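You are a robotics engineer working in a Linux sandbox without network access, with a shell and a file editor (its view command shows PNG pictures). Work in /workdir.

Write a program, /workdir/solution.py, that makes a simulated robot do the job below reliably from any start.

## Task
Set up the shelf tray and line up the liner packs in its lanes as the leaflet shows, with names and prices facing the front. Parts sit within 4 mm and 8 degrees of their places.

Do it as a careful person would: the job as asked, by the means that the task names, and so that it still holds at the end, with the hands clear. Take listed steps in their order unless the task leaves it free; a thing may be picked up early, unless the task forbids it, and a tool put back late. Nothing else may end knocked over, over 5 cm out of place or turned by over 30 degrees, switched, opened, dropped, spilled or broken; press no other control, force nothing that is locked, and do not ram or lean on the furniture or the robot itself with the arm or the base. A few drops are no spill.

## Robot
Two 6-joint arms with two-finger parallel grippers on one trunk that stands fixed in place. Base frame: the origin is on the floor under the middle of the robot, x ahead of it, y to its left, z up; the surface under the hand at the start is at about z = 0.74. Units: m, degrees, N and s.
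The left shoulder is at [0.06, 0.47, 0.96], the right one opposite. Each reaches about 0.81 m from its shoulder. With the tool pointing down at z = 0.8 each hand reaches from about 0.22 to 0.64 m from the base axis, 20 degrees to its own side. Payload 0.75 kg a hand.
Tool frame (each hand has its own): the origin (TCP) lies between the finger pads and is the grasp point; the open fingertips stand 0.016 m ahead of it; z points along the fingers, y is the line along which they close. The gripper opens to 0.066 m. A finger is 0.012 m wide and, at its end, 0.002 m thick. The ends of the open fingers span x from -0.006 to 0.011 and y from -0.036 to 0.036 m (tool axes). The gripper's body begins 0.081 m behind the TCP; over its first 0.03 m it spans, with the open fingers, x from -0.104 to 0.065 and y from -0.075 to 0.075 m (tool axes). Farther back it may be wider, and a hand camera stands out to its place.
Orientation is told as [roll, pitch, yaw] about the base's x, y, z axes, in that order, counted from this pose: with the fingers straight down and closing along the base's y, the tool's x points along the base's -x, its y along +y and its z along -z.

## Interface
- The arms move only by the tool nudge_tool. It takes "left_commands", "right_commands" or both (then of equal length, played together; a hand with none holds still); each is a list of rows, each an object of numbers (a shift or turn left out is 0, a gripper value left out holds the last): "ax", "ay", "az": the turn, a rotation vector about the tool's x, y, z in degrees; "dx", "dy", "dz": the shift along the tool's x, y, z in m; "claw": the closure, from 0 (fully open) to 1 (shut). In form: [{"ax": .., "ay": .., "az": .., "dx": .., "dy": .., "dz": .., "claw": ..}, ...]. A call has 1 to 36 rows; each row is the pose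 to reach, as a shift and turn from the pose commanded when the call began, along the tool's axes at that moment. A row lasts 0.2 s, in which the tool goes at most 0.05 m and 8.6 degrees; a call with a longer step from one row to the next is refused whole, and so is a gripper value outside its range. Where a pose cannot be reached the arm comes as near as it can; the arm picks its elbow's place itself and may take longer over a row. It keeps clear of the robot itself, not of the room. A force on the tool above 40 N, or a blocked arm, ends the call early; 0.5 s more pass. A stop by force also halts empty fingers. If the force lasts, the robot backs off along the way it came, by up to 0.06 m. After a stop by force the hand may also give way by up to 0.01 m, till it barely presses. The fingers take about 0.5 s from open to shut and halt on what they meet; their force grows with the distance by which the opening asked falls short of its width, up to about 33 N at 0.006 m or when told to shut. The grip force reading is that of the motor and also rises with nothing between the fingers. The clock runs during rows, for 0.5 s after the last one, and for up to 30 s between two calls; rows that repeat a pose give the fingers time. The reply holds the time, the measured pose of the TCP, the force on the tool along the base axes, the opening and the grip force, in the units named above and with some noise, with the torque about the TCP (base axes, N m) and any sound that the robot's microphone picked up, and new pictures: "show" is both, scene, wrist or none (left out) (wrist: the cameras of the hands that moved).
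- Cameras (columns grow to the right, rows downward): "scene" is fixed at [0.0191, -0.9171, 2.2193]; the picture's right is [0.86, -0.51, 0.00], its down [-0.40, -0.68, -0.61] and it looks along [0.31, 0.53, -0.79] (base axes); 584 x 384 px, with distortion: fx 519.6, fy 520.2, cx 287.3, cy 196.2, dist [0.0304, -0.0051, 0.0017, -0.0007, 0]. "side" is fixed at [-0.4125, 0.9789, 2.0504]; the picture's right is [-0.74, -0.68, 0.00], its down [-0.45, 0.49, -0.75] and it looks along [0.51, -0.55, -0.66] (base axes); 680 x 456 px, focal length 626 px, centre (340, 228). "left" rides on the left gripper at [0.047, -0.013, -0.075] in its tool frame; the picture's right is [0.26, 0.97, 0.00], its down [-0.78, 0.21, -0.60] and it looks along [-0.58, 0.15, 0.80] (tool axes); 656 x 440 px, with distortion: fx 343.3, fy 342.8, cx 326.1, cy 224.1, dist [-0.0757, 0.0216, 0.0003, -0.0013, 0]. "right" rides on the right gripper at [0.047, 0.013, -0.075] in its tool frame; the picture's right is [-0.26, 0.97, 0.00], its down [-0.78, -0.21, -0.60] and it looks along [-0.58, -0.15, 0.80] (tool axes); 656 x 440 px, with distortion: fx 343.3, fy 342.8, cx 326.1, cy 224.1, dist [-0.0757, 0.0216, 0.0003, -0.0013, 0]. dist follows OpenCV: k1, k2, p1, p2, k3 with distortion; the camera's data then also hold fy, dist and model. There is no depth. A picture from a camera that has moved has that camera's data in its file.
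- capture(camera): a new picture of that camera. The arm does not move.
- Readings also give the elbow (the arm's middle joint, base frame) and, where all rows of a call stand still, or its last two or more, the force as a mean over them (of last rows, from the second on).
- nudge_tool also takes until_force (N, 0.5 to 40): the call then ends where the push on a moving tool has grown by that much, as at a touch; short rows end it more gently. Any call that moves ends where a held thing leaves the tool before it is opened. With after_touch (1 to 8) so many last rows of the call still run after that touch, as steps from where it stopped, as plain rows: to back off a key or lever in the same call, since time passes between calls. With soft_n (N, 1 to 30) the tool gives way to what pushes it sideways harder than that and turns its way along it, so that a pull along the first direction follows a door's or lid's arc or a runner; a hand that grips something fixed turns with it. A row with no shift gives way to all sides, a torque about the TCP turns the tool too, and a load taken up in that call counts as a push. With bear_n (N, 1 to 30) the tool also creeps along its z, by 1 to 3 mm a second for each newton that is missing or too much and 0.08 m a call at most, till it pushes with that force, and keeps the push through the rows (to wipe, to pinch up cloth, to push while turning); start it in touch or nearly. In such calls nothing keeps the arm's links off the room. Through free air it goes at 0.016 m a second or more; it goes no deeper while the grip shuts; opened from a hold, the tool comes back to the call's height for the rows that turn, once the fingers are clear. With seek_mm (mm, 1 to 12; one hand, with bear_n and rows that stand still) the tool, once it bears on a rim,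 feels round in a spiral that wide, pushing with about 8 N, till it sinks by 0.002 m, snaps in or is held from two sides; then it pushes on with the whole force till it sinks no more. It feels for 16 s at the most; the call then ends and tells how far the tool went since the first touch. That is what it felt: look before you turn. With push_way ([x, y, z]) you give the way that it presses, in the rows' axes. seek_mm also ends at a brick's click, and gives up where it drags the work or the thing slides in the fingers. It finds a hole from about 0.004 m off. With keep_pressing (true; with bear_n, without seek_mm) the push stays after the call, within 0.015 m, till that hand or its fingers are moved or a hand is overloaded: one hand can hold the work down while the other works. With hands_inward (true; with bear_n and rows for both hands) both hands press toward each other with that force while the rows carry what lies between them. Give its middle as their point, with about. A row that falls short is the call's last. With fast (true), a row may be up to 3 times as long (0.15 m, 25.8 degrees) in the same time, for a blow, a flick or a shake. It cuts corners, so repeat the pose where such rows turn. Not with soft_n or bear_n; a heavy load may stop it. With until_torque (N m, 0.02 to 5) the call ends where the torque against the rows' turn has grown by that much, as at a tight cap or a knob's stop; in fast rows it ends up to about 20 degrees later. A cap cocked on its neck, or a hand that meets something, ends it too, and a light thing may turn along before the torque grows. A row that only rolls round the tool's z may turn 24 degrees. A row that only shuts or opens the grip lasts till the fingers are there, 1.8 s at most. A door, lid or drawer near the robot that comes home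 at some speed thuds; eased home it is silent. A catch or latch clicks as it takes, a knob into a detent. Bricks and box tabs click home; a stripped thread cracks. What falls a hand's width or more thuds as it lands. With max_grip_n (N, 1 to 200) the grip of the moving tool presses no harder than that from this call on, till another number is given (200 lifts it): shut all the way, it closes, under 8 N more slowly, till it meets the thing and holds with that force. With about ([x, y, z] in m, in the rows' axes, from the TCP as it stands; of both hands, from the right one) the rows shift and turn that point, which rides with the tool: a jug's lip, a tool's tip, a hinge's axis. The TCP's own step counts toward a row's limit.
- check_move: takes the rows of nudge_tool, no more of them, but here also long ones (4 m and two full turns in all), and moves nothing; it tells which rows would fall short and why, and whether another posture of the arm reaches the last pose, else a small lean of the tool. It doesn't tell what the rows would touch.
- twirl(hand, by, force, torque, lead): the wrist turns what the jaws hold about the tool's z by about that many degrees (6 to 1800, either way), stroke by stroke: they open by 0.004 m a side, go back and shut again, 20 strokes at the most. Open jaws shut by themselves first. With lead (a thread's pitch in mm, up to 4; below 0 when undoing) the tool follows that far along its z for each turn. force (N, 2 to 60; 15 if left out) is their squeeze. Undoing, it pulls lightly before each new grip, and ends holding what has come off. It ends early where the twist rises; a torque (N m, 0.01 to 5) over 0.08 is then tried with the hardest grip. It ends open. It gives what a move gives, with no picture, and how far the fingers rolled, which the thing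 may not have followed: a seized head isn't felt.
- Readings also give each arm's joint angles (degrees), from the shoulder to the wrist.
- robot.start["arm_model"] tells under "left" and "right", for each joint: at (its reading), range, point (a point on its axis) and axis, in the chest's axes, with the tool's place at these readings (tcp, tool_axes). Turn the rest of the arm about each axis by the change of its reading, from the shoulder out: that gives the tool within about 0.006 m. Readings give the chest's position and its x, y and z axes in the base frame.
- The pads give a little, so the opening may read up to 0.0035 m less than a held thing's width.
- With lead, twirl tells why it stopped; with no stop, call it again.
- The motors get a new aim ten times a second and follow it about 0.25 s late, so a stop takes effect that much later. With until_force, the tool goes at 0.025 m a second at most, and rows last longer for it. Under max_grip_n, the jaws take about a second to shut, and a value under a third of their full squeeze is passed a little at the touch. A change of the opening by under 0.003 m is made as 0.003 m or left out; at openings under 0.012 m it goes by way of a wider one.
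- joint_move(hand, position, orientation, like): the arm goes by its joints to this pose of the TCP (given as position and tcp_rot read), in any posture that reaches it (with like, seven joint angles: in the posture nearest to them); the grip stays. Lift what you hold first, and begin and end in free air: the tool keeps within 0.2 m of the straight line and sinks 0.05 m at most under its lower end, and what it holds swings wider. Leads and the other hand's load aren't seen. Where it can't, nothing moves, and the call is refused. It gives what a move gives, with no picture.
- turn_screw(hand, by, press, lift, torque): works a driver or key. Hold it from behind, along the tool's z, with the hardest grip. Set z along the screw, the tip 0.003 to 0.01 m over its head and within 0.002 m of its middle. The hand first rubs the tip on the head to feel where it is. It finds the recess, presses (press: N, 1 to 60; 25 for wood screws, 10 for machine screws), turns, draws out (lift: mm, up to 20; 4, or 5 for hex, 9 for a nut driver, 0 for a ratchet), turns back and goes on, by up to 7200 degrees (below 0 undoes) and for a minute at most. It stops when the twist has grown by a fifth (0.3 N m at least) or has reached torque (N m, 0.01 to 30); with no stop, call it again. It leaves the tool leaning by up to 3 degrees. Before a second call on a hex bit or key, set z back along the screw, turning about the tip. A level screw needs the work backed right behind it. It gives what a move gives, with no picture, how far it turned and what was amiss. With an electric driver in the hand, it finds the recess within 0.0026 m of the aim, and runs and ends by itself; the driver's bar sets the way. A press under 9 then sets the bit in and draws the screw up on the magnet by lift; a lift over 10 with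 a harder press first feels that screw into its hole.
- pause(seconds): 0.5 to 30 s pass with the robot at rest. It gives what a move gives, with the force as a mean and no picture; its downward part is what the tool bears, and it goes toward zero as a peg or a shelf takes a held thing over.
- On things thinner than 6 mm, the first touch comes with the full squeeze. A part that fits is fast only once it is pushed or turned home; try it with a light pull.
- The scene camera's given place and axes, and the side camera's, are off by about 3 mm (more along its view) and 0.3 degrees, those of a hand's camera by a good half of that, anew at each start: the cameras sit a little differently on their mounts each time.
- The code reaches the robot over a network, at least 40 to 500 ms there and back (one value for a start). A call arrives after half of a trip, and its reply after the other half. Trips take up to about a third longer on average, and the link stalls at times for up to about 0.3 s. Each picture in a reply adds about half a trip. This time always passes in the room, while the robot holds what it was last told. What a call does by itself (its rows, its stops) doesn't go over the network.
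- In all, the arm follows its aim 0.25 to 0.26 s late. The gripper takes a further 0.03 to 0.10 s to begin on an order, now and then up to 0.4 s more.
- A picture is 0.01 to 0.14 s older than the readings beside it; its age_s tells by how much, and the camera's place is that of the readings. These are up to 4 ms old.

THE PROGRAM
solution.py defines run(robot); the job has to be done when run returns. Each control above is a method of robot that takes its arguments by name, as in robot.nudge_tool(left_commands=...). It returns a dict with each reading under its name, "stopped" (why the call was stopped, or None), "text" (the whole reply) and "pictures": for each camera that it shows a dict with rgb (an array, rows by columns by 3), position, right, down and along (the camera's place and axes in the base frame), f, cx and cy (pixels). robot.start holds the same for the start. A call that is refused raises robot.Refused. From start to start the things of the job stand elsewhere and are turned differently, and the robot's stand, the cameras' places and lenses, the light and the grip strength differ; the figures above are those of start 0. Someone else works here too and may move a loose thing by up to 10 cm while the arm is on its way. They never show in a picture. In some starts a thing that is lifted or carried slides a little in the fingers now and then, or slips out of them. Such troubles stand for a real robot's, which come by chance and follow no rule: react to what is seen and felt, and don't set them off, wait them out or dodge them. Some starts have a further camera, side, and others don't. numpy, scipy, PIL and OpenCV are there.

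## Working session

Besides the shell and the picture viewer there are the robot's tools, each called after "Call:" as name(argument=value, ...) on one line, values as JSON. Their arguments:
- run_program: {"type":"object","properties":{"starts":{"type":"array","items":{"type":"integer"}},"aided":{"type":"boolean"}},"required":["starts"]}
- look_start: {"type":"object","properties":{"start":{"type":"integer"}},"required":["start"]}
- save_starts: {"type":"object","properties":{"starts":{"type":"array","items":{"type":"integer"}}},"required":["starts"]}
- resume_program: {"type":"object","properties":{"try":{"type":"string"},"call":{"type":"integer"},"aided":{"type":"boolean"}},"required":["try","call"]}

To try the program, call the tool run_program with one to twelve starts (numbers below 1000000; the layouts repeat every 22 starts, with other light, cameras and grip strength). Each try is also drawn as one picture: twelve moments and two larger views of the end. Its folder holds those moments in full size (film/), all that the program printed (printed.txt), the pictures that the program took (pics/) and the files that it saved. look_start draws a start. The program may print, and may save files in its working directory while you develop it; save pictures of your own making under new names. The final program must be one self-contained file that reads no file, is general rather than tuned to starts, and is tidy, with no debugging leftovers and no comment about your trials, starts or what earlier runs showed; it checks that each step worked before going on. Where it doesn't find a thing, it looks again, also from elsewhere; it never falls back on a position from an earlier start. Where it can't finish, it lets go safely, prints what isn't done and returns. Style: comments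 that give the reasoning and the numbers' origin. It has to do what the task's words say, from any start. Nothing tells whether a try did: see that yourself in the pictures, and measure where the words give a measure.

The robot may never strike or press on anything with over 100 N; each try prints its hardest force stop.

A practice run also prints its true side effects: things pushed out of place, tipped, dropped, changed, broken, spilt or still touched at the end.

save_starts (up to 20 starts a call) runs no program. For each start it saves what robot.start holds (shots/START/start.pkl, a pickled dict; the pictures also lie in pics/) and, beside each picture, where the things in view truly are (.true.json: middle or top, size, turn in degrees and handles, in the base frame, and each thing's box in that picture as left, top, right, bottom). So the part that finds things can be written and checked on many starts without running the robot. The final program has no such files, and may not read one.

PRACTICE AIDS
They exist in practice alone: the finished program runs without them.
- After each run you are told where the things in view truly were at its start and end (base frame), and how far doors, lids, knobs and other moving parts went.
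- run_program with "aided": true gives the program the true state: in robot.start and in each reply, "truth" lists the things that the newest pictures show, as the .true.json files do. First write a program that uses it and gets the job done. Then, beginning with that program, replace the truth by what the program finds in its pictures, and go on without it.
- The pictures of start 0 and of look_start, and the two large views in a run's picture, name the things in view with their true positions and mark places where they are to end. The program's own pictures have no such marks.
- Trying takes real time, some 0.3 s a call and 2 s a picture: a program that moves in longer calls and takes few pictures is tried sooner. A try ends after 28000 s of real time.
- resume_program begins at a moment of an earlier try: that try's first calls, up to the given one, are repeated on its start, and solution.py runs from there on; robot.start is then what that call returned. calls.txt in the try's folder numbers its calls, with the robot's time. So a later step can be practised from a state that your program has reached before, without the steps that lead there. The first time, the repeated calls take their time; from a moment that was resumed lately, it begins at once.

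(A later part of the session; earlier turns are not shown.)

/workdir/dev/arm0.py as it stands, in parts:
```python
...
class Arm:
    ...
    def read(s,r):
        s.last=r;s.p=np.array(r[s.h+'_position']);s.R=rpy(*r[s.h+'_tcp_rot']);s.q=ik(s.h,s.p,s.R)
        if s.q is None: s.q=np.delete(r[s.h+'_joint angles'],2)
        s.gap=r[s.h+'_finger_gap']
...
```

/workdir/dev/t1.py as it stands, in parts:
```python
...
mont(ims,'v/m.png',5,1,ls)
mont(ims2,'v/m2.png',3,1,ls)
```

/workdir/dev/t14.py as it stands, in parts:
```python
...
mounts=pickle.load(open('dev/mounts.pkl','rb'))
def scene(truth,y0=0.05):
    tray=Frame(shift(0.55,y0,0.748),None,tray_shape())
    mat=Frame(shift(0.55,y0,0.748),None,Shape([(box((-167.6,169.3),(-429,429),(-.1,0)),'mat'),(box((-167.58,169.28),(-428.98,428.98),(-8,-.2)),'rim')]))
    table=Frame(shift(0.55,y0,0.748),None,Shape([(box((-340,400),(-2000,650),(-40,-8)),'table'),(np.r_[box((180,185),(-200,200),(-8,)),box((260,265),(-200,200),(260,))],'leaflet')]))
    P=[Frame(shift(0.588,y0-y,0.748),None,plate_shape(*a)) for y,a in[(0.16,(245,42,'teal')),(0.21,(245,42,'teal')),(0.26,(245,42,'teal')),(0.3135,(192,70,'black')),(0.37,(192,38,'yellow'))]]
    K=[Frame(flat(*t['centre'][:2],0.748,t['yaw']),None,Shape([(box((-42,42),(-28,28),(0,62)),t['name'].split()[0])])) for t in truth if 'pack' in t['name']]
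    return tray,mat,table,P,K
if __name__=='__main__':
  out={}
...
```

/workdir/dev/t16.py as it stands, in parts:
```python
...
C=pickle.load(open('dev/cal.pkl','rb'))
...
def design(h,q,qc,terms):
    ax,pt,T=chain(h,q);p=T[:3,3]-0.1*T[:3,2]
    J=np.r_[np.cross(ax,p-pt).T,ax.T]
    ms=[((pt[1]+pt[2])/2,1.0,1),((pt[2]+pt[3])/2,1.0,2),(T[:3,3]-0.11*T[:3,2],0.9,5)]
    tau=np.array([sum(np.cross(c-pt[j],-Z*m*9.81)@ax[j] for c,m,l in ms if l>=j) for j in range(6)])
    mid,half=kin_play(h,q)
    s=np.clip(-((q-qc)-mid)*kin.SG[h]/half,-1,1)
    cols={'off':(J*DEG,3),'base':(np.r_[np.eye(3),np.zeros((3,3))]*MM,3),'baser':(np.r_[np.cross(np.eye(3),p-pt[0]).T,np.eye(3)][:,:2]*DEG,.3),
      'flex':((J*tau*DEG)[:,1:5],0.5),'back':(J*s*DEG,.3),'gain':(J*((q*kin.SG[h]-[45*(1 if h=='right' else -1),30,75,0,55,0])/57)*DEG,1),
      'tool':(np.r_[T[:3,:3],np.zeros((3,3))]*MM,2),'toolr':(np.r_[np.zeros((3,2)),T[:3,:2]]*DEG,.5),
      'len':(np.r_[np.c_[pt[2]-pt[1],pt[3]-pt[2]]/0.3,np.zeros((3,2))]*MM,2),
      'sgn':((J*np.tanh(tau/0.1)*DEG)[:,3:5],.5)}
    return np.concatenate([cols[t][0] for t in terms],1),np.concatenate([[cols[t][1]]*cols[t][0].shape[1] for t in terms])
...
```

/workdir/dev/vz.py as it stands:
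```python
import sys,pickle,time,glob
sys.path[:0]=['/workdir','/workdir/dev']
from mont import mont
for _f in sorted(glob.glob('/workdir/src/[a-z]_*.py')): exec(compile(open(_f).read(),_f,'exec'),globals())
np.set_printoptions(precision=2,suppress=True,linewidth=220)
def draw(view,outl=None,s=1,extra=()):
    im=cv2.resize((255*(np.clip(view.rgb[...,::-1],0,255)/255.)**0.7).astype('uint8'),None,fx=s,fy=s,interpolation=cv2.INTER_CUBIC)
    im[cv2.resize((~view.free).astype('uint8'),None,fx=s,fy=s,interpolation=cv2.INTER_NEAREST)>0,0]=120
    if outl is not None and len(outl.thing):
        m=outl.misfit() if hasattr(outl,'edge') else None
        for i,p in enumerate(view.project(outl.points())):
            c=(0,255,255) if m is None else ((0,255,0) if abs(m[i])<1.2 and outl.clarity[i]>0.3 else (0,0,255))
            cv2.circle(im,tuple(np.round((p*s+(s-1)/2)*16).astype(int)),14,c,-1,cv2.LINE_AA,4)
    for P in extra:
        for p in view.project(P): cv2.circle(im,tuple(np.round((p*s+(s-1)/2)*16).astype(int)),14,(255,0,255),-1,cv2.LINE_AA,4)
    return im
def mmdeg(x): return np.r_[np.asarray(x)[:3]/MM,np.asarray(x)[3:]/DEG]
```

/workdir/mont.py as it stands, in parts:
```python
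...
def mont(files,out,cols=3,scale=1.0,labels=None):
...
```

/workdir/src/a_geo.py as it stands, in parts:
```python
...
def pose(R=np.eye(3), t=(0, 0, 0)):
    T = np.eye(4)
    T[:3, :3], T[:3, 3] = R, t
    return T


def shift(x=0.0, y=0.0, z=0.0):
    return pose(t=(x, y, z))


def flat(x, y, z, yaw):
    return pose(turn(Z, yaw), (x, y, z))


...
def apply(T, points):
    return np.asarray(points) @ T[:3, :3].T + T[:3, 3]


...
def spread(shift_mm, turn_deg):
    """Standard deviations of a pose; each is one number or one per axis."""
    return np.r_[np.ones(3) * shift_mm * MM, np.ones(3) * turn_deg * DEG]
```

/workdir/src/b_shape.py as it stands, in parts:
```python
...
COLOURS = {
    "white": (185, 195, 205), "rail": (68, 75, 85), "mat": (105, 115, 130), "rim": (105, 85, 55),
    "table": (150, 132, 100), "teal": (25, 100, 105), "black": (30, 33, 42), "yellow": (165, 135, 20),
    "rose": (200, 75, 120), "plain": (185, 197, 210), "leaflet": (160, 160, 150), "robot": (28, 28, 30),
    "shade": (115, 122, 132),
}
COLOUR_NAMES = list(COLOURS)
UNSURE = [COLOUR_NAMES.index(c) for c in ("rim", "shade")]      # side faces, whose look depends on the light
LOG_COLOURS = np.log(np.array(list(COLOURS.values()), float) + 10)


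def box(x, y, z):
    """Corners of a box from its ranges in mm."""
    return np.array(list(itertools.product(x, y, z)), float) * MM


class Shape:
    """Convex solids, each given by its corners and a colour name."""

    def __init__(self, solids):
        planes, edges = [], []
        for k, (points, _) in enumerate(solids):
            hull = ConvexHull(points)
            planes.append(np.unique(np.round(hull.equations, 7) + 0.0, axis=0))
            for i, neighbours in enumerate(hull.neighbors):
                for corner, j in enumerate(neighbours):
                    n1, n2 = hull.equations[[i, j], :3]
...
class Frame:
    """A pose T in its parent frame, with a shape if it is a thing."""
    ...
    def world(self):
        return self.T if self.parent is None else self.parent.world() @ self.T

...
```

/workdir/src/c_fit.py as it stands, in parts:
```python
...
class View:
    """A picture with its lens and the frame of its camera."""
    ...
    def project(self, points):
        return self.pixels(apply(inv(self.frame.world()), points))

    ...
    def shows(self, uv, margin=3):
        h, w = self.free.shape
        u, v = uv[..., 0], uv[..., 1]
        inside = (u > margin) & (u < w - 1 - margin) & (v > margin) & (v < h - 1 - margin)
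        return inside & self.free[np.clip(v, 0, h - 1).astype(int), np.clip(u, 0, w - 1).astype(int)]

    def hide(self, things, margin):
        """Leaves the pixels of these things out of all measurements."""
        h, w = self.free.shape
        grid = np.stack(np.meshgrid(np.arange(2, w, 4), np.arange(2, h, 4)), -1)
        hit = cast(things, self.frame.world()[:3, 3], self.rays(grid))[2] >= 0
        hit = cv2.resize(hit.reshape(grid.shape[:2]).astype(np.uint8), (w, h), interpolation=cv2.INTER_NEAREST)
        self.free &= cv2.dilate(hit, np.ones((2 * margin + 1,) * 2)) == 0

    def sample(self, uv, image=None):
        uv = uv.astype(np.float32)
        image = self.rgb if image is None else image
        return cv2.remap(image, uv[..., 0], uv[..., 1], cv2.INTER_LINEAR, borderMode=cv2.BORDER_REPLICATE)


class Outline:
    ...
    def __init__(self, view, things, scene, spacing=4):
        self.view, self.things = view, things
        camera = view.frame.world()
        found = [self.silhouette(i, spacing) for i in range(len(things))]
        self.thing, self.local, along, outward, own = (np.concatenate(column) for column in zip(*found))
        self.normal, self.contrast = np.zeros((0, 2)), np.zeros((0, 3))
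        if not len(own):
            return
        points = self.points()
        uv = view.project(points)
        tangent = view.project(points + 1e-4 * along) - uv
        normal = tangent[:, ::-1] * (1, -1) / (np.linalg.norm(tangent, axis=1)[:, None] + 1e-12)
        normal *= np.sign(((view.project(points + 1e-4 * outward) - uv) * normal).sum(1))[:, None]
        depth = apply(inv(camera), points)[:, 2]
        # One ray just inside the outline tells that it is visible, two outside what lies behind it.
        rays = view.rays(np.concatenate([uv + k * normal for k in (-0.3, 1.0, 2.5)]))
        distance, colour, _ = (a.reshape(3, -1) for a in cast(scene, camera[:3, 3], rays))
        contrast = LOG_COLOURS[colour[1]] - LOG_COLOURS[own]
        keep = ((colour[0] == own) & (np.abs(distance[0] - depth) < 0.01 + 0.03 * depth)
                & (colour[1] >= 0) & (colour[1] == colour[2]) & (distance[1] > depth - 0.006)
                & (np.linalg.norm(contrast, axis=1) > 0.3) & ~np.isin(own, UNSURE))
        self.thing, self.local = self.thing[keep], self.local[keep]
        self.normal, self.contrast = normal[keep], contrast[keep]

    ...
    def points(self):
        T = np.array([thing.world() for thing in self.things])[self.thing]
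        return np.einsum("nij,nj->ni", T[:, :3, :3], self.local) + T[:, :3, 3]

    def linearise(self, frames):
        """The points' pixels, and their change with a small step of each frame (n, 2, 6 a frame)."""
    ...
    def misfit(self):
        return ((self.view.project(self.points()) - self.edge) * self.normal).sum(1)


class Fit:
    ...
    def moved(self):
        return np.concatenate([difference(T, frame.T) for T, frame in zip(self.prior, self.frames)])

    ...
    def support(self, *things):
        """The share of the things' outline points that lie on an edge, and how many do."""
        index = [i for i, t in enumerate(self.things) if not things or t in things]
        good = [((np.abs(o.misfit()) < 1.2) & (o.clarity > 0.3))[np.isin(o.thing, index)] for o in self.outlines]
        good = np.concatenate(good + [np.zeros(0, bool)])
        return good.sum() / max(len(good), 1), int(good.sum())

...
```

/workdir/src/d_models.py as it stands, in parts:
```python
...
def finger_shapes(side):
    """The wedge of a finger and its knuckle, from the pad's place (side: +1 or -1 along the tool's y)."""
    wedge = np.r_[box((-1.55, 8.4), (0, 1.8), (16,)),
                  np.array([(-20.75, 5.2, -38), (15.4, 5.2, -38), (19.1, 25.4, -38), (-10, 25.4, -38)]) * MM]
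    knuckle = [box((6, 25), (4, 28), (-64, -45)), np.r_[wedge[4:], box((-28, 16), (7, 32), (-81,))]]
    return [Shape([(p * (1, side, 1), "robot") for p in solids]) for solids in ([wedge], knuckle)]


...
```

View /workdir/v/m.png

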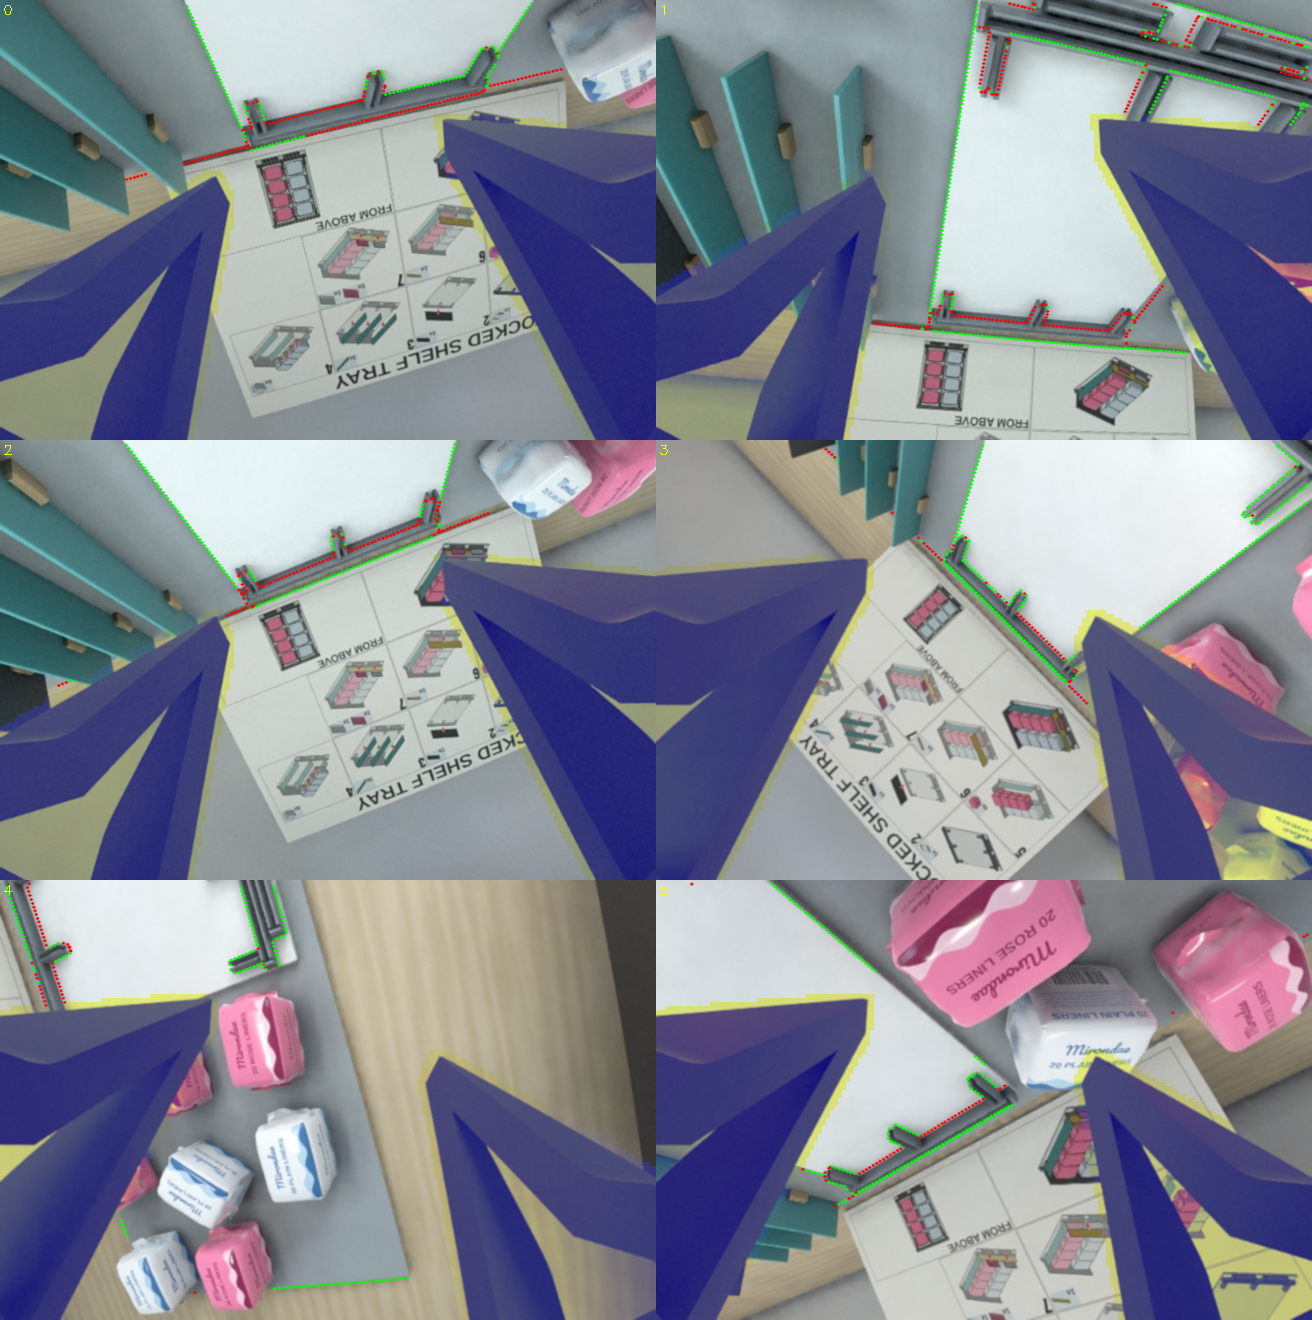

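```bash
cd /workdir && cat > dev/t18.py <<'E'
from t14 import *
from t16 import design,C
import t16
par=dict(hx0=-145.5,hx1=145.5,hy=102,floor=5,top=18,back=139.2,fence=-121.9,ticket=-136.8,half=97.6,thalf=29.4,ro=5.9,bev=1.9,bevh=4.2,eo=3.9,ew=6,d0=-114.6,d0e=-84.3,d1=101.7,d1e=132,dro=4.9,dtop=17.1,dbev=1.5,dbevh=3.2,lane=88.6,m0=-167.6,m1=169.3,my=429)
def build(p):
    g=type('g',(),p)
    def rail(x,y,top,bevel,bh):
        inner=[(a+bevel,b-bevel) for a,b in(sorted(x),sorted(y))]
        return np.r_[box(x,y,(g.floor,top-bh)),box(*inner,(top,))],'rail'
    solids=[(box((g.hx0,g.hx1),(-g.hy,g.hy),(g.floor-.1,g.floor)),'white'),(box((g.hx0+.02,g.hx1-.02),(-g.hy+.02,g.hy-.02),(0,g.floor-.2)),'shade')]
    for x,y,half in[(g.back,0,g.half),(g.fence,0,g.half),(g.ticket,g.lane/2,g.thalf),(g.ticket,-g.lane/2,g.thalf)]:
        solids.append((box((x-4,x+(10 if y else 4)),(y-half,y+half),(g.floor,g.floor+.5)),'rail'))
        for s in(-1,1):
            solids.append(rail((x+(g.ro-4.2)*s,x+g.ro*s),(y-half,y+half),g.top,g.bev,g.bevh))
            solids.append(rail((x-g.ew,x+g.ew),(y+(half+g.eo-4.2)*s,y+(half+g.eo)*s),g.top,g.bev,g.bevh))
    for y,x,s in itertools.product((-g.lane,0,g.lane),((g.d0,g.d0e),(g.d1,g.d1e)),(-1,1)):
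        solids.append(rail(x,(y+(g.dro-3.3)*s,y+g.dro*s),g.dtop,g.dbev,g.dbevh))
        solids.append((box(x,(y,y+2*s),(g.floor,g.floor+.5)),'rail'))
    mat=[(box((g.m0,g.m1),(-g.my,g.my),(-.1,0)),'mat'),(box((g.m0+.02,g.m1-.02),(-g.my+.02,g.my-.02),(-8,-.2)),'rim')]
    return solids,mat
terms=['off','base','baser','flex','len','tool']
data=[]
for st in(0,5):
    L=pickle.load(open(f'runs/007_start{st}/log.pkl','rb'))
    truth={tuple(t['centre']):t for l in L for t in l[3].get('truth',[])}.values()
    tray,mat,table,P,K=scene(truth);S=[tray,mat,table]+P+K
    for H in('left','right'):
        res,m=t16.run((st,H),terms);rs=[r for t,h,qc,r in L if t=='cal' and h==H and h in r['pictures']]
        for i,r in enumerate(rs):
            qc,q,T0,T=C[st,H][i][:4];W=T@shift(z=-.1);W=pose(Rotation.from_rotvec(-res[i,3:]).as_matrix()@W[:3,:3],W[:3,3]-res[i,:3])
            wr=Frame(W);tool=Frame(shift(z=.1),wr);v=View(r['pictures'][H],Frame(mounts[st,H],tool))
            v.hide([Frame(shift(y=s*r[H+'_finger_gap']/2),tool,sh) for s in(-1,1) for sh in finger_shapes(s)],6)
            data.append(dict(key=(st,H),i=i,wr=wr,v=v,S=S,W0=W))
names=list(par)
for rnd in range(4):
    sol=build(par);shp=[Shape(s) for s in sol]
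    dsol=[build({**par,n:par[n]+.01}) for n in names]
    # point derivative by interpolating corner displacement
    corners=[np.concatenate([p for p,_ in s]) for s in sol]
    dcorn=[np.stack([(np.concatenate([p for p,_ in d[k]])-corners[k])/.01 for d in dsol],-1) for k in(0,1)]
    Hs=np.eye(len(names))/0.7**2;gs=np.zeros(len(names));sup=[];stat={}
    for d in data:
        S=d['S'];S[0].shape,S[1].shape=shp;d['wr'].T=d['W0']
        f=Fit([d['v']],S[:2],S,{d['wr']:spread(.7,.15)},reaches=(4,3,2,2));sup.append(f.support()[0])
        o=f.outlines[0];uv,J=o.linearise([d['wr']]);J=np.einsum('ni,nik->nk',o.normal,J);r=o.misfit()
        pts=o.points();bp=np.stack([(d['v'].project(pts+1e-6*e)-uv)/1e-6 for e in np.eye(3)],-1);bp=np.einsum('ni,nik->nk',o.normal,bp)
        G=np.zeros((len(r),len(names)))
        for k in(0,1):
            sh=shp[k];idx=np.nonzero(o.thing==k)[0]
            if not len(idx): continue
            run=sh.b-sh.a;rel=o.local[idx,None]-sh.a;u=(rel*run).sum(2)/(run*run).sum(1)
            e=np.linalg.norm(rel-np.clip(u,0,1)[...,None]*run,axis=2).argmin(1);u=u[np.arange(len(e)),e]
            ia=np.linalg.norm(sh.a[e][:,None]-corners[k],axis=2).argmin(1);ib=np.linalg.norm(sh.b[e][:,None]-corners[k],axis=2).argmin(1)
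            G[idx]=np.einsum('ni,nik->nk',bp[idx],dcorn[k][ia]*(1-u)[:,None,None]+dcorn[k][ib]*u[:,None,None])
        for c,t,l,rr,cl in zip(o.contrast,o.thing,o.local,r,o.clarity): stat.setdefault((t,round(c[2],2),int(np.sign(l[0])) if abs(l[0])>.08 else 0),[]).append((rr,cl))
        G=np.c_[G]
        w=o.clarity/(1+(r/.8)**2)**2
        A=J.T@(J*w[:,None])+np.diag(f.sigma**-2.);B=J.T@(G*w[:,None])
        Hs+=G.T@(G*w[:,None])-B.T@np.linalg.solve(A,B);gs+=G.T@(w*r)-B.T@np.linalg.solve(A,J.T@(w*r)+f.moved()/f.sigma**2)
        d['W']=d['wr'].T;d['cov']=f.covariance
    dx=-np.linalg.solve(Hs,gs)
    for n,x in zip(names,dx): par[n]+=x
    par['bev']=min(par['bev'],2.05);par['dbev']=min(par['dbev'],1.6)
    print(rnd,np.mean(sup).round(3),{n:round(float(v),1) for n,v in par.items()})
    for key in C:
        ds=[d for d in data if d['key']==key]
        C[key]=[(*C[key][d['i']][:3],d['W']@shift(z=.1),d['cov'],None) for d in ds]
        res,m=t16.run(key,terms) if rnd==3 else (lambda s:(setattr(sys,'stdout',None),t16.run(key,terms),setattr(sys,'stdout',s))[1])(sys.stdout)
        for d in ds: W=d['W'];d['W0']=pose(Rotation.from_rotvec(-res[d['i'],3:]).as_matrix()@W[:3,:3],W[:3,3]-res[d['i'],:3])
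for k,v in sorted(stat.items()):
    v=np.array(v);print(k,len(v),'med',np.median(v[:,0]).round(2),'good',np.mean((abs(v[:,0])<1.2)&(v[:,1]>.3)).round(2),'clar',v[:,1].mean().round(2))
E
time python3 dev/t18.py | tail -32
```

```text
(0, 'left') ['off', 'base', 'baser', 'flex', 'len', 'tool'] med chi2 8.7 med|r| [0.78 0.62 0.49 0.13 0.14 0.06]
(0, 'right') ['off', 'base', 'baser', 'flex', 'len', 'tool'] med chi2 19.7 med|r| [0.84 1.09 0.69 0.16 0.16 0.06]
(5, 'left') ['off', 'base', 'baser', 'flex', 'len', 'tool'] med chi2 6.4 med|r| [0.66 0.79 0.4  0.15 0.15 0.08]
(5, 'right') ['off', 'base', 'baser', 'flex', 'len', 'tool'] med chi2 9.3 med|r| [1.02 0.64 1.17 0.14 0.19 0.05]
0 0.756 {'hx0': -145.6, 'hx1': 145.4, 'hy': 102.1, 'floor': 5.3, 'top': 17.8, 'back': 138.2, 'fence': -121.9, 'ticket': -136.7, 'half': 97.7, 'thalf': 29.6, 'ro': 5.8, 'bev': 1.9, 'bevh': 2.8, 'eo': 3.6, 'ew': 6.0, 'd0': -114.7, 'd0e': -84.4, 'd1': 101.2, 'd1e': 131.7, 'dro': 4.8, 'dtop': 17.3, 'dbev': 1.4, 'dbevh': 3.1, 'lane': 88.5, 'm0': -167.7, 'm1': 170.3, 'my': 429.2}
1 0.816 {'hx0': -145.6, 'hx1': 145.4, 'hy': 102.1, 'floor': 5.5, 'top': 17.3, 'back': 137.9, 'fence': -121.8, 'ticket': -136.7, 'half': 97.8, 'thalf': 29.7, 'ro': 5.8, 'bev': 1.7, 'bevh': 2.3, 'eo': 3.4, 'ew': 5.9, 'd0': -114.7, 'd0e': -84.5, 'd1': 100.9, 'd1e': 131.7, 'dro': 4.8, 'dtop': 17.4, 'dbev': 1.3, 'dbevh': 3.1, 'lane': 88.4, 'm0': -167.7, 'm1': 170.7, 'my': 429.3}
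2 0.83 {'hx0': -145.8, 'hx1': 145.3, 'hy': 102.1, 'floor': 5.6, 'top': 17.2, 'back': 137.7, 'fence': -121.9, 'ticket': -136.8, 'half': 98.0, 'thalf': 29.9, 'ro': 5.7, 'bev': 1.7, 'bevh': 2.2, 'eo': 3.2, 'ew': 5.9, 'd0': -114.9, 'd0e': -84.6, 'd1': 100.8, 'd1e': 131.7, 'dro': 4.8, 'dtop': 17.5, 'dbev': 1.3, 'dbevh': 3.1, 'lane': 88.4, 'm0': -167.8, 'm1': 170.9, 'my': 429.5}
3 0.836 {'hx0': -145.8, 'hx1': 145.3, 'hy': 102.0, 'floor': 5.6, 'top': 17.2, 'back': 137.5, 'fence': -121.9, 'ticket': -136.8, 'half': 98.3, 'thalf': 30.2, 'ro': 5.7, 'bev': 1.8, 'bevh': 2.3, 'eo': 2.9, 'ew': 5.9, 'd0': -115.0, 'd0e': -84.7, 'd1': 100.7, 'd1e': 131.7, 'dro': 4.8, 'dtop': 17.6, 'dbev': 1.3, 'dbevh': 3.1, 'lane': 88.3, 'm0': -167.8, 'm1': 171.1, 'my': 429.7}
(0, 'left') ['off', 'base', 'baser', 'flex', 'len', 'tool'] med chi2 1.1 med|r| [0.13 0.2  0.16 0.04 0.03 0.03]
(0, 'right') ['off', 'base', 'baser', 'flex', 'len', 'tool'] med chi2 1.5 med|r| [0.18 0.15 0.16 0.03 0.03 0.04]
(5, 'left') ['off', 'base', 'baser', 'flex', 'len', 'tool'] med chi2 0.9 med|r| [0.1  0.13 0.12 0.03 0.03 0.03]
(5, 'right') ['off', 'base', 'baser', 'flex', 'len', 'tool'] med chi2 1.2 med|r| [0.16 0.15 0.21 0.03 0.04 0.03]
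(np.int64(0), np.float64(-0.43), -1) 2401 med 0.04 good 0.96 clar 0.95
(np.int64(0), np.float64(-0.43), 0) 4295 med 0.03 good 1.0 clar 1.0
(np.int64(0), np.float64(-0.43), 1) 1024 med -0.03 good 0.93 clar 0.94
(np.int64(0), np.float64(-0.41), -1) 1427 med -0.8 good 0.71 clar 0.86
(np.int64(0), np.float64(-0.41), 0) 398 med -0.13 good 0.99 clar 1.0
(np.int64(0), np.float64(-0.41), 1) 188 med -0.22 good 0.88 clar 0.96
(np.int64(0), np.float64(0.31), -1) 68 med 1.76 good 0.07 clar 0.07
(np.int64(0), np.float64(0.39), -1) 939 med 1.15 good 0.45 clar 0.56
(np.int64(0), np.float64(0.39), 1) 2701 med 0.13 good 0.95 clar 0.98
(np.int64(0), np.float64(0.4), -1) 19 med 0.44 good 1.0 clar 0.98
(np.int64(0), np.float64(0.4), 1) 15 med 0.48 good 0.93 clar 1.0
(np.int64(0), np.float64(0.52), 1) 1693 med -0.08 good 0.64 clar 0.6
(np.int64(0), np.float64(0.82), -1) 12324 med 0.02 good 0.88 clar 0.89
(np.int64(0), np.float64(0.82), 1) 7742 med 0.07 good 0.98 clar 0.99
(np.int64(0), np.float64(0.84), 1) 5 med -0.45 good 0.6 clar 0.42
(np.int64(1), np.float64(-0.77), -1) 3073 med 0.01 good 1.0 clar 1.0
(np.int64(1), np.float64(-0.24), -1) 2042 med -0.3 good 0.73 clar 0.82
(np.int64(1), np.float64(-0.24), 0) 235 med -0.02 good 0.91 clar 0.99
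(np.int64(1), np.float64(-0.24), 1) 1169 med -0.51 good 0.62 clar 0.67
(np.int64(1), np.float64(0.13), 1) 3057 med 2.0 good 0.14 clar 0.15
real	0m37.638s
user	0m35.931s
sys	0m1.828s
```

```bash
cd /workdir && cat >> dev/t18.py <<'E'
pickle.dump((par,[(d['key'],d['i'],d['W']) for d in data],C),open('dev/t18.pkl','wb'))
sc=[]
for d in data:
    v=d['v'];c=v.frame.world()[:3,3]
    for y in(-0.04,0.04):
        p=apply(d['S'][0].T,[0.138,y,0.012]);uv=v.project(p[None])
        if v.shows(uv,40)[0]: sc.append((np.linalg.norm(p-c),(p-c)[0]/np.linalg.norm(p-c),d,uv[0]))
sc.sort(key=lambda a:a[0]+0.3*a[1]);ims=[]
for dist,_,d,uv in sc[:6]:
    v=d['v'];s=6;x0,y0=int(uv[0])-36,int(uv[1])-36
    im=cv2.resize((255*(np.clip(v.rgb[y0:y0+72,x0:x0+72,::-1],0,255)/255.)**0.6).astype('uint8'),None,fx=s,fy=s,interpolation=cv2.INTER_CUBIC)
    b=138.5
    for y in np.arange(-80,80,12):
        for prof in([(-5.8,5.3),(-5.8,15),(-3.9,17.5),(-2,15),(-2,5.3)],[(5.8,5.3),(5.8,15),(3.9,17.5),(2,15),(2,5.3)]):
            P=(v.project(apply(d['S'][0].T,np.array([(b+a,y,z) for a,z in prof])*MM))-(x0,y0))*s+(s-1)/2
            cv2.polylines(im,[np.round(P).astype(np.int32)],False,(0,255,255),1,cv2.LINE_AA)
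    ims.append(im);print(dist)
mont(ims,'v/m.png',3,1)
E
time python3 dev/t18.py | tail -6
```

```text
0.3076299598554559
0.3313419990254422
0.3066424452355823
0.31345045810665223
0.3537485950726387
0.3144136278892524
real	0m35.666s
user	0m34.291s
sys	0m1.582s
```

View /workdir/v/m.png

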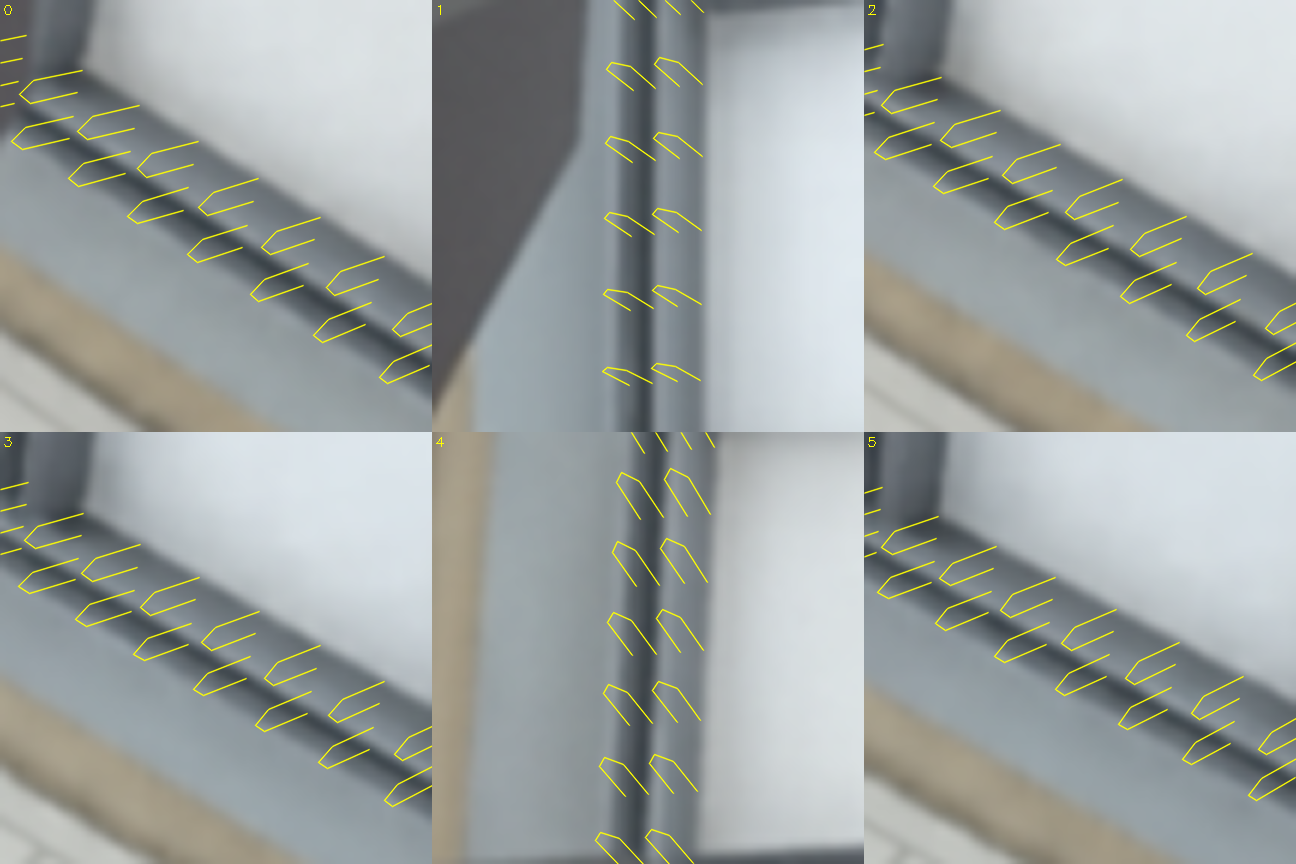

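```bash
cd /workdir && python3 - <<'E'
s=open('src/c_fit.py').read()
s=s.replace('''& (np.linalg.norm(contrast, axis=1) > 0.3) & ~np.isin(own, UNSURE))''','''& TELLING[own, colour[1]])''')
open('src/c_fit.py','w').write(s)
s=open('src/b_shape.py').read()
a=s.index('UNSURE =');b=s.index('def box')
s=s[:a]+'''LOG_COLOURS = np.log(np.array(list(COLOURS.values()), float) + 10)


def telling(own, behind):
    """Whether an outline of one colour shows reliably against another."""
    if own in ("rim", "shade"):         # side faces: their look depends on the light
        return False
    if own == "rail":                   # a rail's lit bevel is as grey as the mat
        return behind == "white"
    if own == "mat":
        return behind in ("rim", "table")
    return np.linalg.norm(np.subtract(*LOG_COLOURS[[COLOUR_NAMES.index(c) for c in (own, behind)]])) > 0.3


TELLING = np.array([[telling(own, behind) for behind in COLOURS] for own in COLOURS])


'''+s[b:]
open('src/b_shape.py','w').write(s)
s=open('dev/t18.py').read()
s=s[:s.index('sc=[]')]
s=s.replace("(-8,-.2)),'rim')]","(-8,-.2)),'rim'),(box((g.m1,g.m1+12),(-g.my,g.my),(-8,-7)),'shade')]").replace('range(4)','range(6)').replace('rnd==3','rnd==5')
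open('dev/t18.py','w').write(s)
E
time python3 dev/t18.py | tail -18
```

```text
4 0.927 {'hx0': -145.8, 'hx1': 145.2, 'hy': 102.0, 'floor': 5.6, 'top': 17.5, 'back': 137.6, 'fence': -122.0, 'ticket': -136.8, 'half': 98.8, 'thalf': 30.4, 'ro': 5.8, 'bev': 1.6, 'bevh': 2.5, 'eo': 2.6, 'ew': 5.9, 'd0': -115.0, 'd0e': -84.7, 'd1': 100.6, 'd1e': 131.7, 'dro': 4.8, 'dtop': 17.7, 'dbev': 1.4, 'dbevh': 3.2, 'lane': 88.3, 'm0': -167.8, 'm1': 171.7, 'my': 430.0}
5 0.929 {'hx0': -145.8, 'hx1': 145.2, 'hy': 102.0, 'floor': 5.6, 'top': 17.5, 'back': 137.5, 'fence': -122.0, 'ticket': -136.8, 'half': 99.0, 'thalf': 30.7, 'ro': 5.8, 'bev': 1.6, 'bevh': 2.5, 'eo': 2.4, 'ew': 5.9, 'd0': -115.0, 'd0e': -84.7, 'd1': 100.5, 'd1e': 131.7, 'dro': 4.7, 'dtop': 17.7, 'dbev': 1.3, 'dbevh': 3.2, 'lane': 88.3, 'm0': -167.9, 'm1': 171.7, 'my': 430.1}
(0, 'left') ['off', 'base', 'baser', 'flex', 'len', 'tool'] med chi2 0.9 med|r| [0.11 0.13 0.09 0.03 0.03 0.02]
(0, 'right') ['off', 'base', 'baser', 'flex', 'len', 'tool'] med chi2 0.9 med|r| [0.11 0.12 0.13 0.02 0.03 0.03]
(5, 'left') ['off', 'base', 'baser', 'flex', 'len', 'tool'] med chi2 0.7 med|r| [0.07 0.11 0.1  0.03 0.02 0.03]
(5, 'right') ['off', 'base', 'baser', 'flex', 'len', 'tool'] med chi2 0.8 med|r| [0.08 0.15 0.16 0.03 0.03 0.03]
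(np.int64(0), np.float64(-0.43), -1) 2402 med 0.02 good 0.96 clar 0.95
(np.int64(0), np.float64(-0.43), 0) 4302 med 0.04 good 1.0 clar 1.0
(np.int64(0), np.float64(-0.43), 1) 1014 med -0.0 good 0.93 clar 0.94
(np.int64(0), np.float64(-0.41), -1) 1415 med -0.73 good 0.72 clar 0.86
(np.int64(0), np.float64(-0.41), 0) 396 med -0.08 good 1.0 clar 1.0
(np.int64(0), np.float64(-0.41), 1) 190 med -0.15 good 0.89 clar 0.96
(np.int64(0), np.float64(0.82), -1) 12325 med 0.03 good 0.88 clar 0.9
(np.int64(0), np.float64(0.82), 1) 7675 med 0.02 good 0.98 clar 0.99
(np.int64(1), np.float64(-0.77), -1) 3068 med 0.01 good 1.0 clar 1.0
(np.int64(1), np.float64(-0.24), -1) 2045 med -0.29 good 0.74 clar 0.82
(np.int64(1), np.float64(-0.24), 0) 229 med 0.04 good 0.99 clar 0.99
(np.int64(1), np.float64(-0.24), 1) 524 med -0.02 good 0.97 clar 0.96
real	0m49.305s
user	0m47.697s
sys	0m1.824s
```

```bash
cd /workdir && cat > dev/t19.py <<'E'
from t14 import *
par,Ws,C=pickle.load(open('dev/t18.pkl','rb'))
views={};packs={}
for st in(0,5):
    L=pickle.load(open(f'runs/007_start{st}/log.pkl','rb'))
    packs[st]=[t for t in {tuple(t['centre']):t for l in L for t in l[3].get('truth',[])}.values() if 'pack' in t['name']]
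    views[st]=[]
    for (s,H),i,W in Ws:
        if s!=st: continue
        r=[r for t,h,qc,r in L if t=='cal' and h==H and h in r['pictures']][i]
        tool=Frame(W@shift(z=.1));v=View(r['pictures'][H],Frame(mounts[st,H],tool));v.raw=r['pictures'][H]['rgb'].astype(np.float32)
        v.hide([Frame(shift(y=s*r[H+'_finger_gap']/2),tool,sh) for s in(-1,1) for sh in finger_shapes(s)],6)
        views[st].append(v)
def pframe(t): return flat(*t['centre'][:2],0.748,t['yaw']+90)
if __name__=='__main__':
  print(packs[0])
  ims=[]
  g=np.stack(np.meshgrid(np.arange(50,-50,-.4),np.arange(40,-40,-.4)),-1)
  G=np.dstack([g[...,1],g[...,0],np.full(g.shape[:2],59.)])*MM
  for kind in('rose','plain'):
    c=[]
    for st in(0,5):
      for t in packs[st]:
        if kind not in t['name']: continue
        T=pframe(t)
        for v in views[st]:
            uv=v.project(apply(T,G))
            if v.shows(uv[30:-30,30:-30]).mean()>.97:
                d=apply(inv(T),v.frame.world()[:3,3])-(0,0,.059);c.append((np.linalg.norm(d)**2/d[2],d,v.sample(uv,v.raw)))
    c.sort(key=lambda a:a[0])
    for _,d,im in c[:10]:
        im=im[...,::-1].astype('uint8').copy();cv2.rectangle(im,(int((50-36.5)/.4),int((40-25.5)/.4)),(int((50+36.5)/.4),int((40+25.5)/.4)),(0,255,0));cv2.putText(im,str((d*100).round().astype(int)),(40,12),0,.4,(0,255,255));ims.append(im)
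  mont(ims,'v/m.png',5,1)
E
python3 dev/t19.py
```

```text
[{'name': 'plain liner pack', 'centre': [0.641, 0.423, 0.778], 'size': [0.073, 0.051, 0.059], 'yaw': -109.0, 'tilt': 0, 'foot_top_z': [0.748, 0.807]}, {'name': 'plain liner pack', 'centre': [0.658, 0.215, 0.778], 'size': [0.073, 0.051, 0.059], 'yaw': -86.0, 'tilt': 0, 'foot_top_z': [0.748, 0.807]}, {'name': 'plain liner pack', 'centre': [0.553, 0.32, 0.778], 'size': [0.073, 0.051, 0.059], 'yaw': -90.0, 'tilt': 0, 'foot_top_z': [0.748, 0.807]}, {'name': 'plain liner pack', 'centre': [0.434, 0.328, 0.778], 'size': [0.073, 0.051, 0.059], 'yaw': 33.0, 'tilt': 0, 'foot_top_z': [0.748, 0.807]}, {'name': 'rose liner pack', 'centre': [0.658, 0.32, 0.778], 'size': [0.073, 0.051, 0.059], 'yaw': -96.0, 'tilt': 0, 'foot_top_z': [0.748, 0.807]}, {'name': 'rose liner pack', 'centre': [0.553, 0.425, 0.778], 'size': [0.073, 0.051, 0.059], 'yaw': -92.0, 'tilt': 0, 'foot_top_z': [0.748, 0.807]}, {'name': 'rose liner pack', 'centre': [0.553, 0.215, 0.778], 'size': [0.073, 0.051, 0.059], 'yaw': -91.0, 'tilt': 0, 'foot_top_z': [0.748, 0.807]}, {'name': 'rose liner pack', 'centre': [0.448, 0.215, 0.778], 'size': [0.073, 0.051, 0.059], 'yaw': -96.0, 'tilt': 0, 'foot_top_z': [0.748, 0.807]}]
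```

View /workdir/v/m.png

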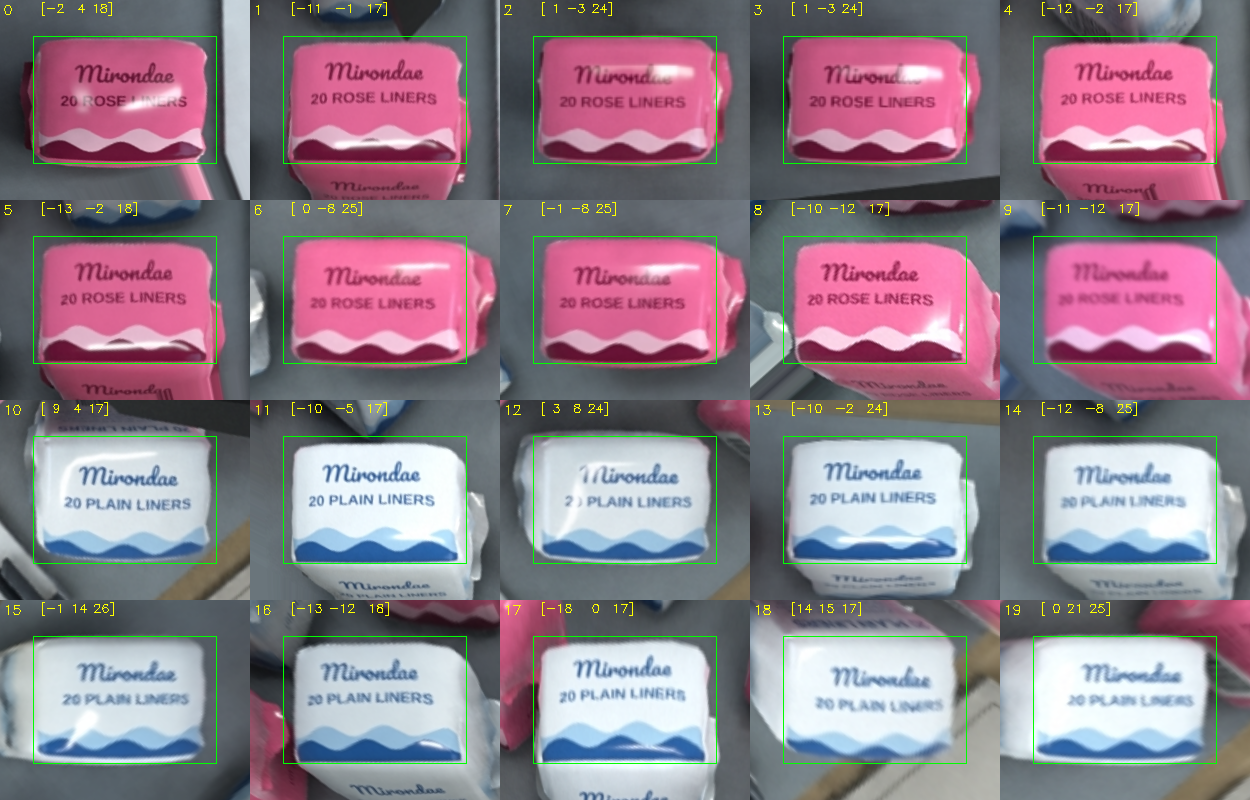

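```bash
cd /workdir && cat > dev/t20.py <<'E'
from t19 import *
from scipy.optimize import least_squares
from scipy.special import erf
gx,gy=np.meshgrid(np.arange(-22,20.1,1.4),np.arange(-30,30.1,1.5));gx,gy=gx.ravel(),gy.ravel()
P0=dict(h=61,ax=4,ay=3,b0=-18.2,bA=1.8,lam=24.5,bph=0,l0=-12,lA=2,lph=0,n0=6.4,n1=14,ny=20,nc=0,t0=-2.4,t1=2.4,ty=25.5,ink_n=.4,ink_t=.4,rd=.25,rl=1.7,pd=.4,pl=.8)
names=list(P0)
def model(p,kind,blur=1.3):
    g=type('g',(),dict(zip(names,p)));e=lambda d:.5+.5*erf(d/blur/2**.5)
    dark=e(g.b0+g.bA*np.cos(2*np.pi*(gy-g.bph)/g.lam)-gx);light=e(g.l0+g.lA*np.cos(2*np.pi*(gy-g.lph)/g.lam)-gx)
    d,l=(g.rd,g.rl) if kind=='rose' else (g.pd,g.pl)
    v=1+(l-1)*light+(d-l)*dark+(d-1)*(g.ink_n*e(gx-g.n0)*e(g.n1-gx)*e(g.ny-abs(gy-g.nc))+g.ink_t*e(gx-g.t0)*e(g.t1-gx)*e(g.ty-abs(gy)))
    return np.c_[gx,gy,g.h-g.ax*(gx/25)**2-g.ay*(gy/36)**2]*MM,v
obs=[];PK=[]
p0=np.array(list(P0.values()),float);p0[names.index('bph')]=10;p0[names.index('lph')]=6
for st in(0,5):
    K=[Frame(pframe(t),None,Shape([(box((-26,26),(-37,37),(0,58)),'rose')])) for t in packs[st]]
    for t,k in zip(packs[st],K):
        PK.append(k.T)
        for v in views[st]:
            P=apply(k.T,model(p0,'rose')[0]);uv=v.project(P);d=apply(inv(k.T),v.frame.world()[:3,3])-(0,0,.059);n=np.linalg.norm(d)
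            if v.shows(uv).all() and d[2]/n>.55 and n<.4:
                obs.append((len(PK)-1,t['name'].split()[0],v,cv2.GaussianBlur(v.raw[...,1],(0,0),1.1*MM*343/n),n,d[2]/n))
print(len(obs))
B=np.c_[np.ones(len(gx)),gx/25,gy/36]
def res(x,full=False):
    p=x[:len(names)];d=x[len(names):].reshape(-1,3);M={k:model(p,k) for k in('rose','plain')};out=[];ims=[]
    for i,kind,v,im,n,c in obs:
        P,t=M[kind];T=PK[i]@flat(d[i,0]*MM,d[i,1]*MM,0,d[i,2]);uv=v.project(apply(T,P))
        from scipy.ndimage import map_coordinates
        I=map_coordinates(im,[uv[:,1],uv[:,0]],order=1);A=np.c_[B*t[:,None],np.ones(len(t))]
        I=(I-I.mean())/I.std();r=I-A@np.linalg.lstsq(A,I,rcond=None)[0];out.append(r);ims.append((I,I-r))
    if full: return out,ims
    return np.r_[np.concatenate(out)*.3,d.ravel()/.35*.3]
x=np.r_[p0,np.zeros(len(PK)*3)]
s=least_squares(res,x,loss='soft_l1',f_scale=.1,diff_step=None,max_nfev=12,x_scale='jac')
print({n:round(float(v),2) for n,v in zip(names,s.x)});print(s.x[len(names):].reshape(-1,3).T)
o,ims=res(s.x,True);print(np.round([np.sqrt(1-np.mean(r**2)) for r in o],2))
sh=(41,31)
mont([cv2.cvtColor(np.clip(128+50*np.hstack([a.reshape(sh).T[::-1,::-1],b.reshape(sh).T[::-1,::-1]]),0,255).astype('uint8'),cv2.COLOR_GRAY2BGR) for a,b in ims[::max(1,len(ims)//16)][:16]],'v/m.png',4,3)
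E
time python3 dev/t20.py
```

```text
52
{'h': 62.19, 'ax': 3.69, 'ay': 3.03, 'b0': -18.42, 'bA': 1.8, 'lam': 23.73, 'bph': 2.46, 'l0': -13.31, 'lA': -1.78, 'lph': 7.19, 'n0': 6.23, 'n1': 11.3, 'ny': 18.36, 'nc': -0.01, 't0': -2.66, 't1': 1.07, 'ty': 25.08, 'ink_n': 0.47, 'ink_t': 0.4, 'rd': 0.44, 'rl': 1.65, 'pd': 0.18, 'pl': 0.77}
[[ 0.    0.12 -0.05  0.16 -0.   -0.16 -0.01 -0.1   0.    0.04  0.07 -0.13 -0.07 -0.25 -0.   -0.03]
 [-0.   -0.01 -0.02  0.02 -0.    0.   -0.01 -0.    0.    0.03  0.01 -0.08  0.52 -0.02 -0.    0.04]
 [-0.    0.08  0.03  0.13 -0.    0.1  -0.04 -0.   -0.   -0.04  0.07  0.02  1.63  0.09 -0.02  0.  ]]
[0.96 0.96 0.94 0.94 0.96 0.97 0.91 0.94 0.86 0.98 0.84 0.96 0.96 0.81 0.76 0.95 0.97 0.94 0.93 0.85 0.98 0.98 0.88 0.91 0.93 0.92 0.94 0.94 0.94 0.95 0.93 0.97 0.95 0.97 0.95 0.72 0.94 0.88 0.98 0.86 0.97 0.97 0.84
 0.94 0.97 0.94 0.92 0.97 0.88 0.94 0.97 0.9 ]
real	0m19.993s
user	0m22.093s
sys	0m1.764s
```

View /workdir/v/m.png

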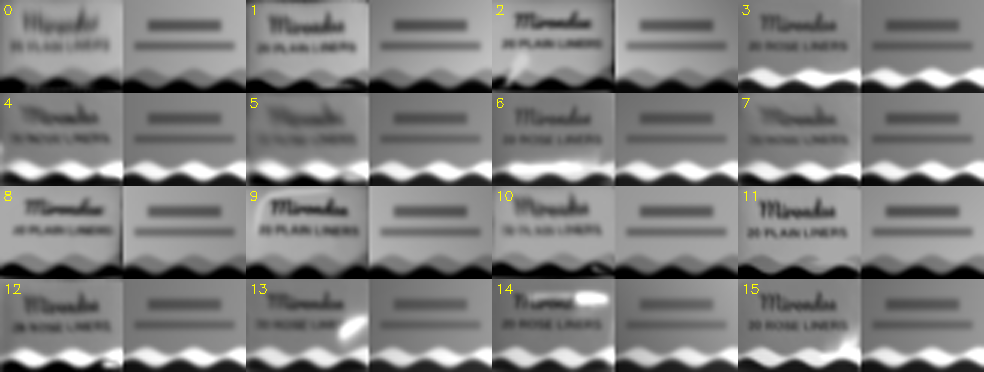

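```bash
cd /workdir && cat > dev/t21.py <<'E'
from t19 import *
import json
ims=[]
g=np.stack(np.meshgrid(np.arange(40,-40,-.4),np.arange(46,-8,-.4)),-1)
for y in(-.15,-.26):
    G=np.dstack([np.full(g.shape[:2],418.),g[...,0]+y*1000,748+g[...,1]])*MM
    for sg in(-1,1):
        c=[]
        for st in(0,5):
            for v in views[st]:
                uv=v.project(G);d=v.frame.world()[:3,3]-(.418,y,.766)
                if v.shows(uv[25:-25,30:-30]).mean()>.9 and d[0]*sg>0: c.append((np.linalg.norm(d)**3/abs(d[0]),d,v.sample(uv,v.raw)))
        c.sort(key=lambda a:a[0])
        for _,d,im in c[:3]:
            im=(255*(im[...,::-1]/255)**.7).astype('uint8').copy();cv2.putText(im,str((d*100).round().astype(int)),(40,12),0,.4,(0,255,255));ims.append(im)
mont(ims,'v/m.png',6,1)
ims=[]
for st in range(20):
    s=pickle.load(open(f'shots/{st}/start.pkl','rb'));tr=json.load(open(glob.glob(f'shots/{st}/**/*scene*.true.json',recursive=True)[0]))
    tr=tr if isinstance(tr,list) else tr['things']
    y0=[t['centre'][1] for t in tr if 'back plate' in t['name']][0]+.3135
    g=np.stack(np.meshgrid(np.arange(220,-220,-2),np.arange(290,-10,-2.)),-1)
    G=np.dstack([730+g[...,1]*.3,g[...,0]+y0*1000,740+g[...,1]*.95])*MM
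    v=View(s['pictures']['scene']);im=v.sample(v.project(G),s['pictures']['scene']['rgb'])[...,::-1];ims.append(im.copy())
mont(ims,'v/m2.png',5,1)
a,b=cv2.imread('v/m.png'),cv2.imread('v/m2.png');b=cv2.copyMakeBorder(b,0,0,0,a.shape[1]-b.shape[1],0);cv2.imwrite('v/m.png',np.vstack([a,b]))
E
python3 dev/t21.py
```

```text
(no output)
```

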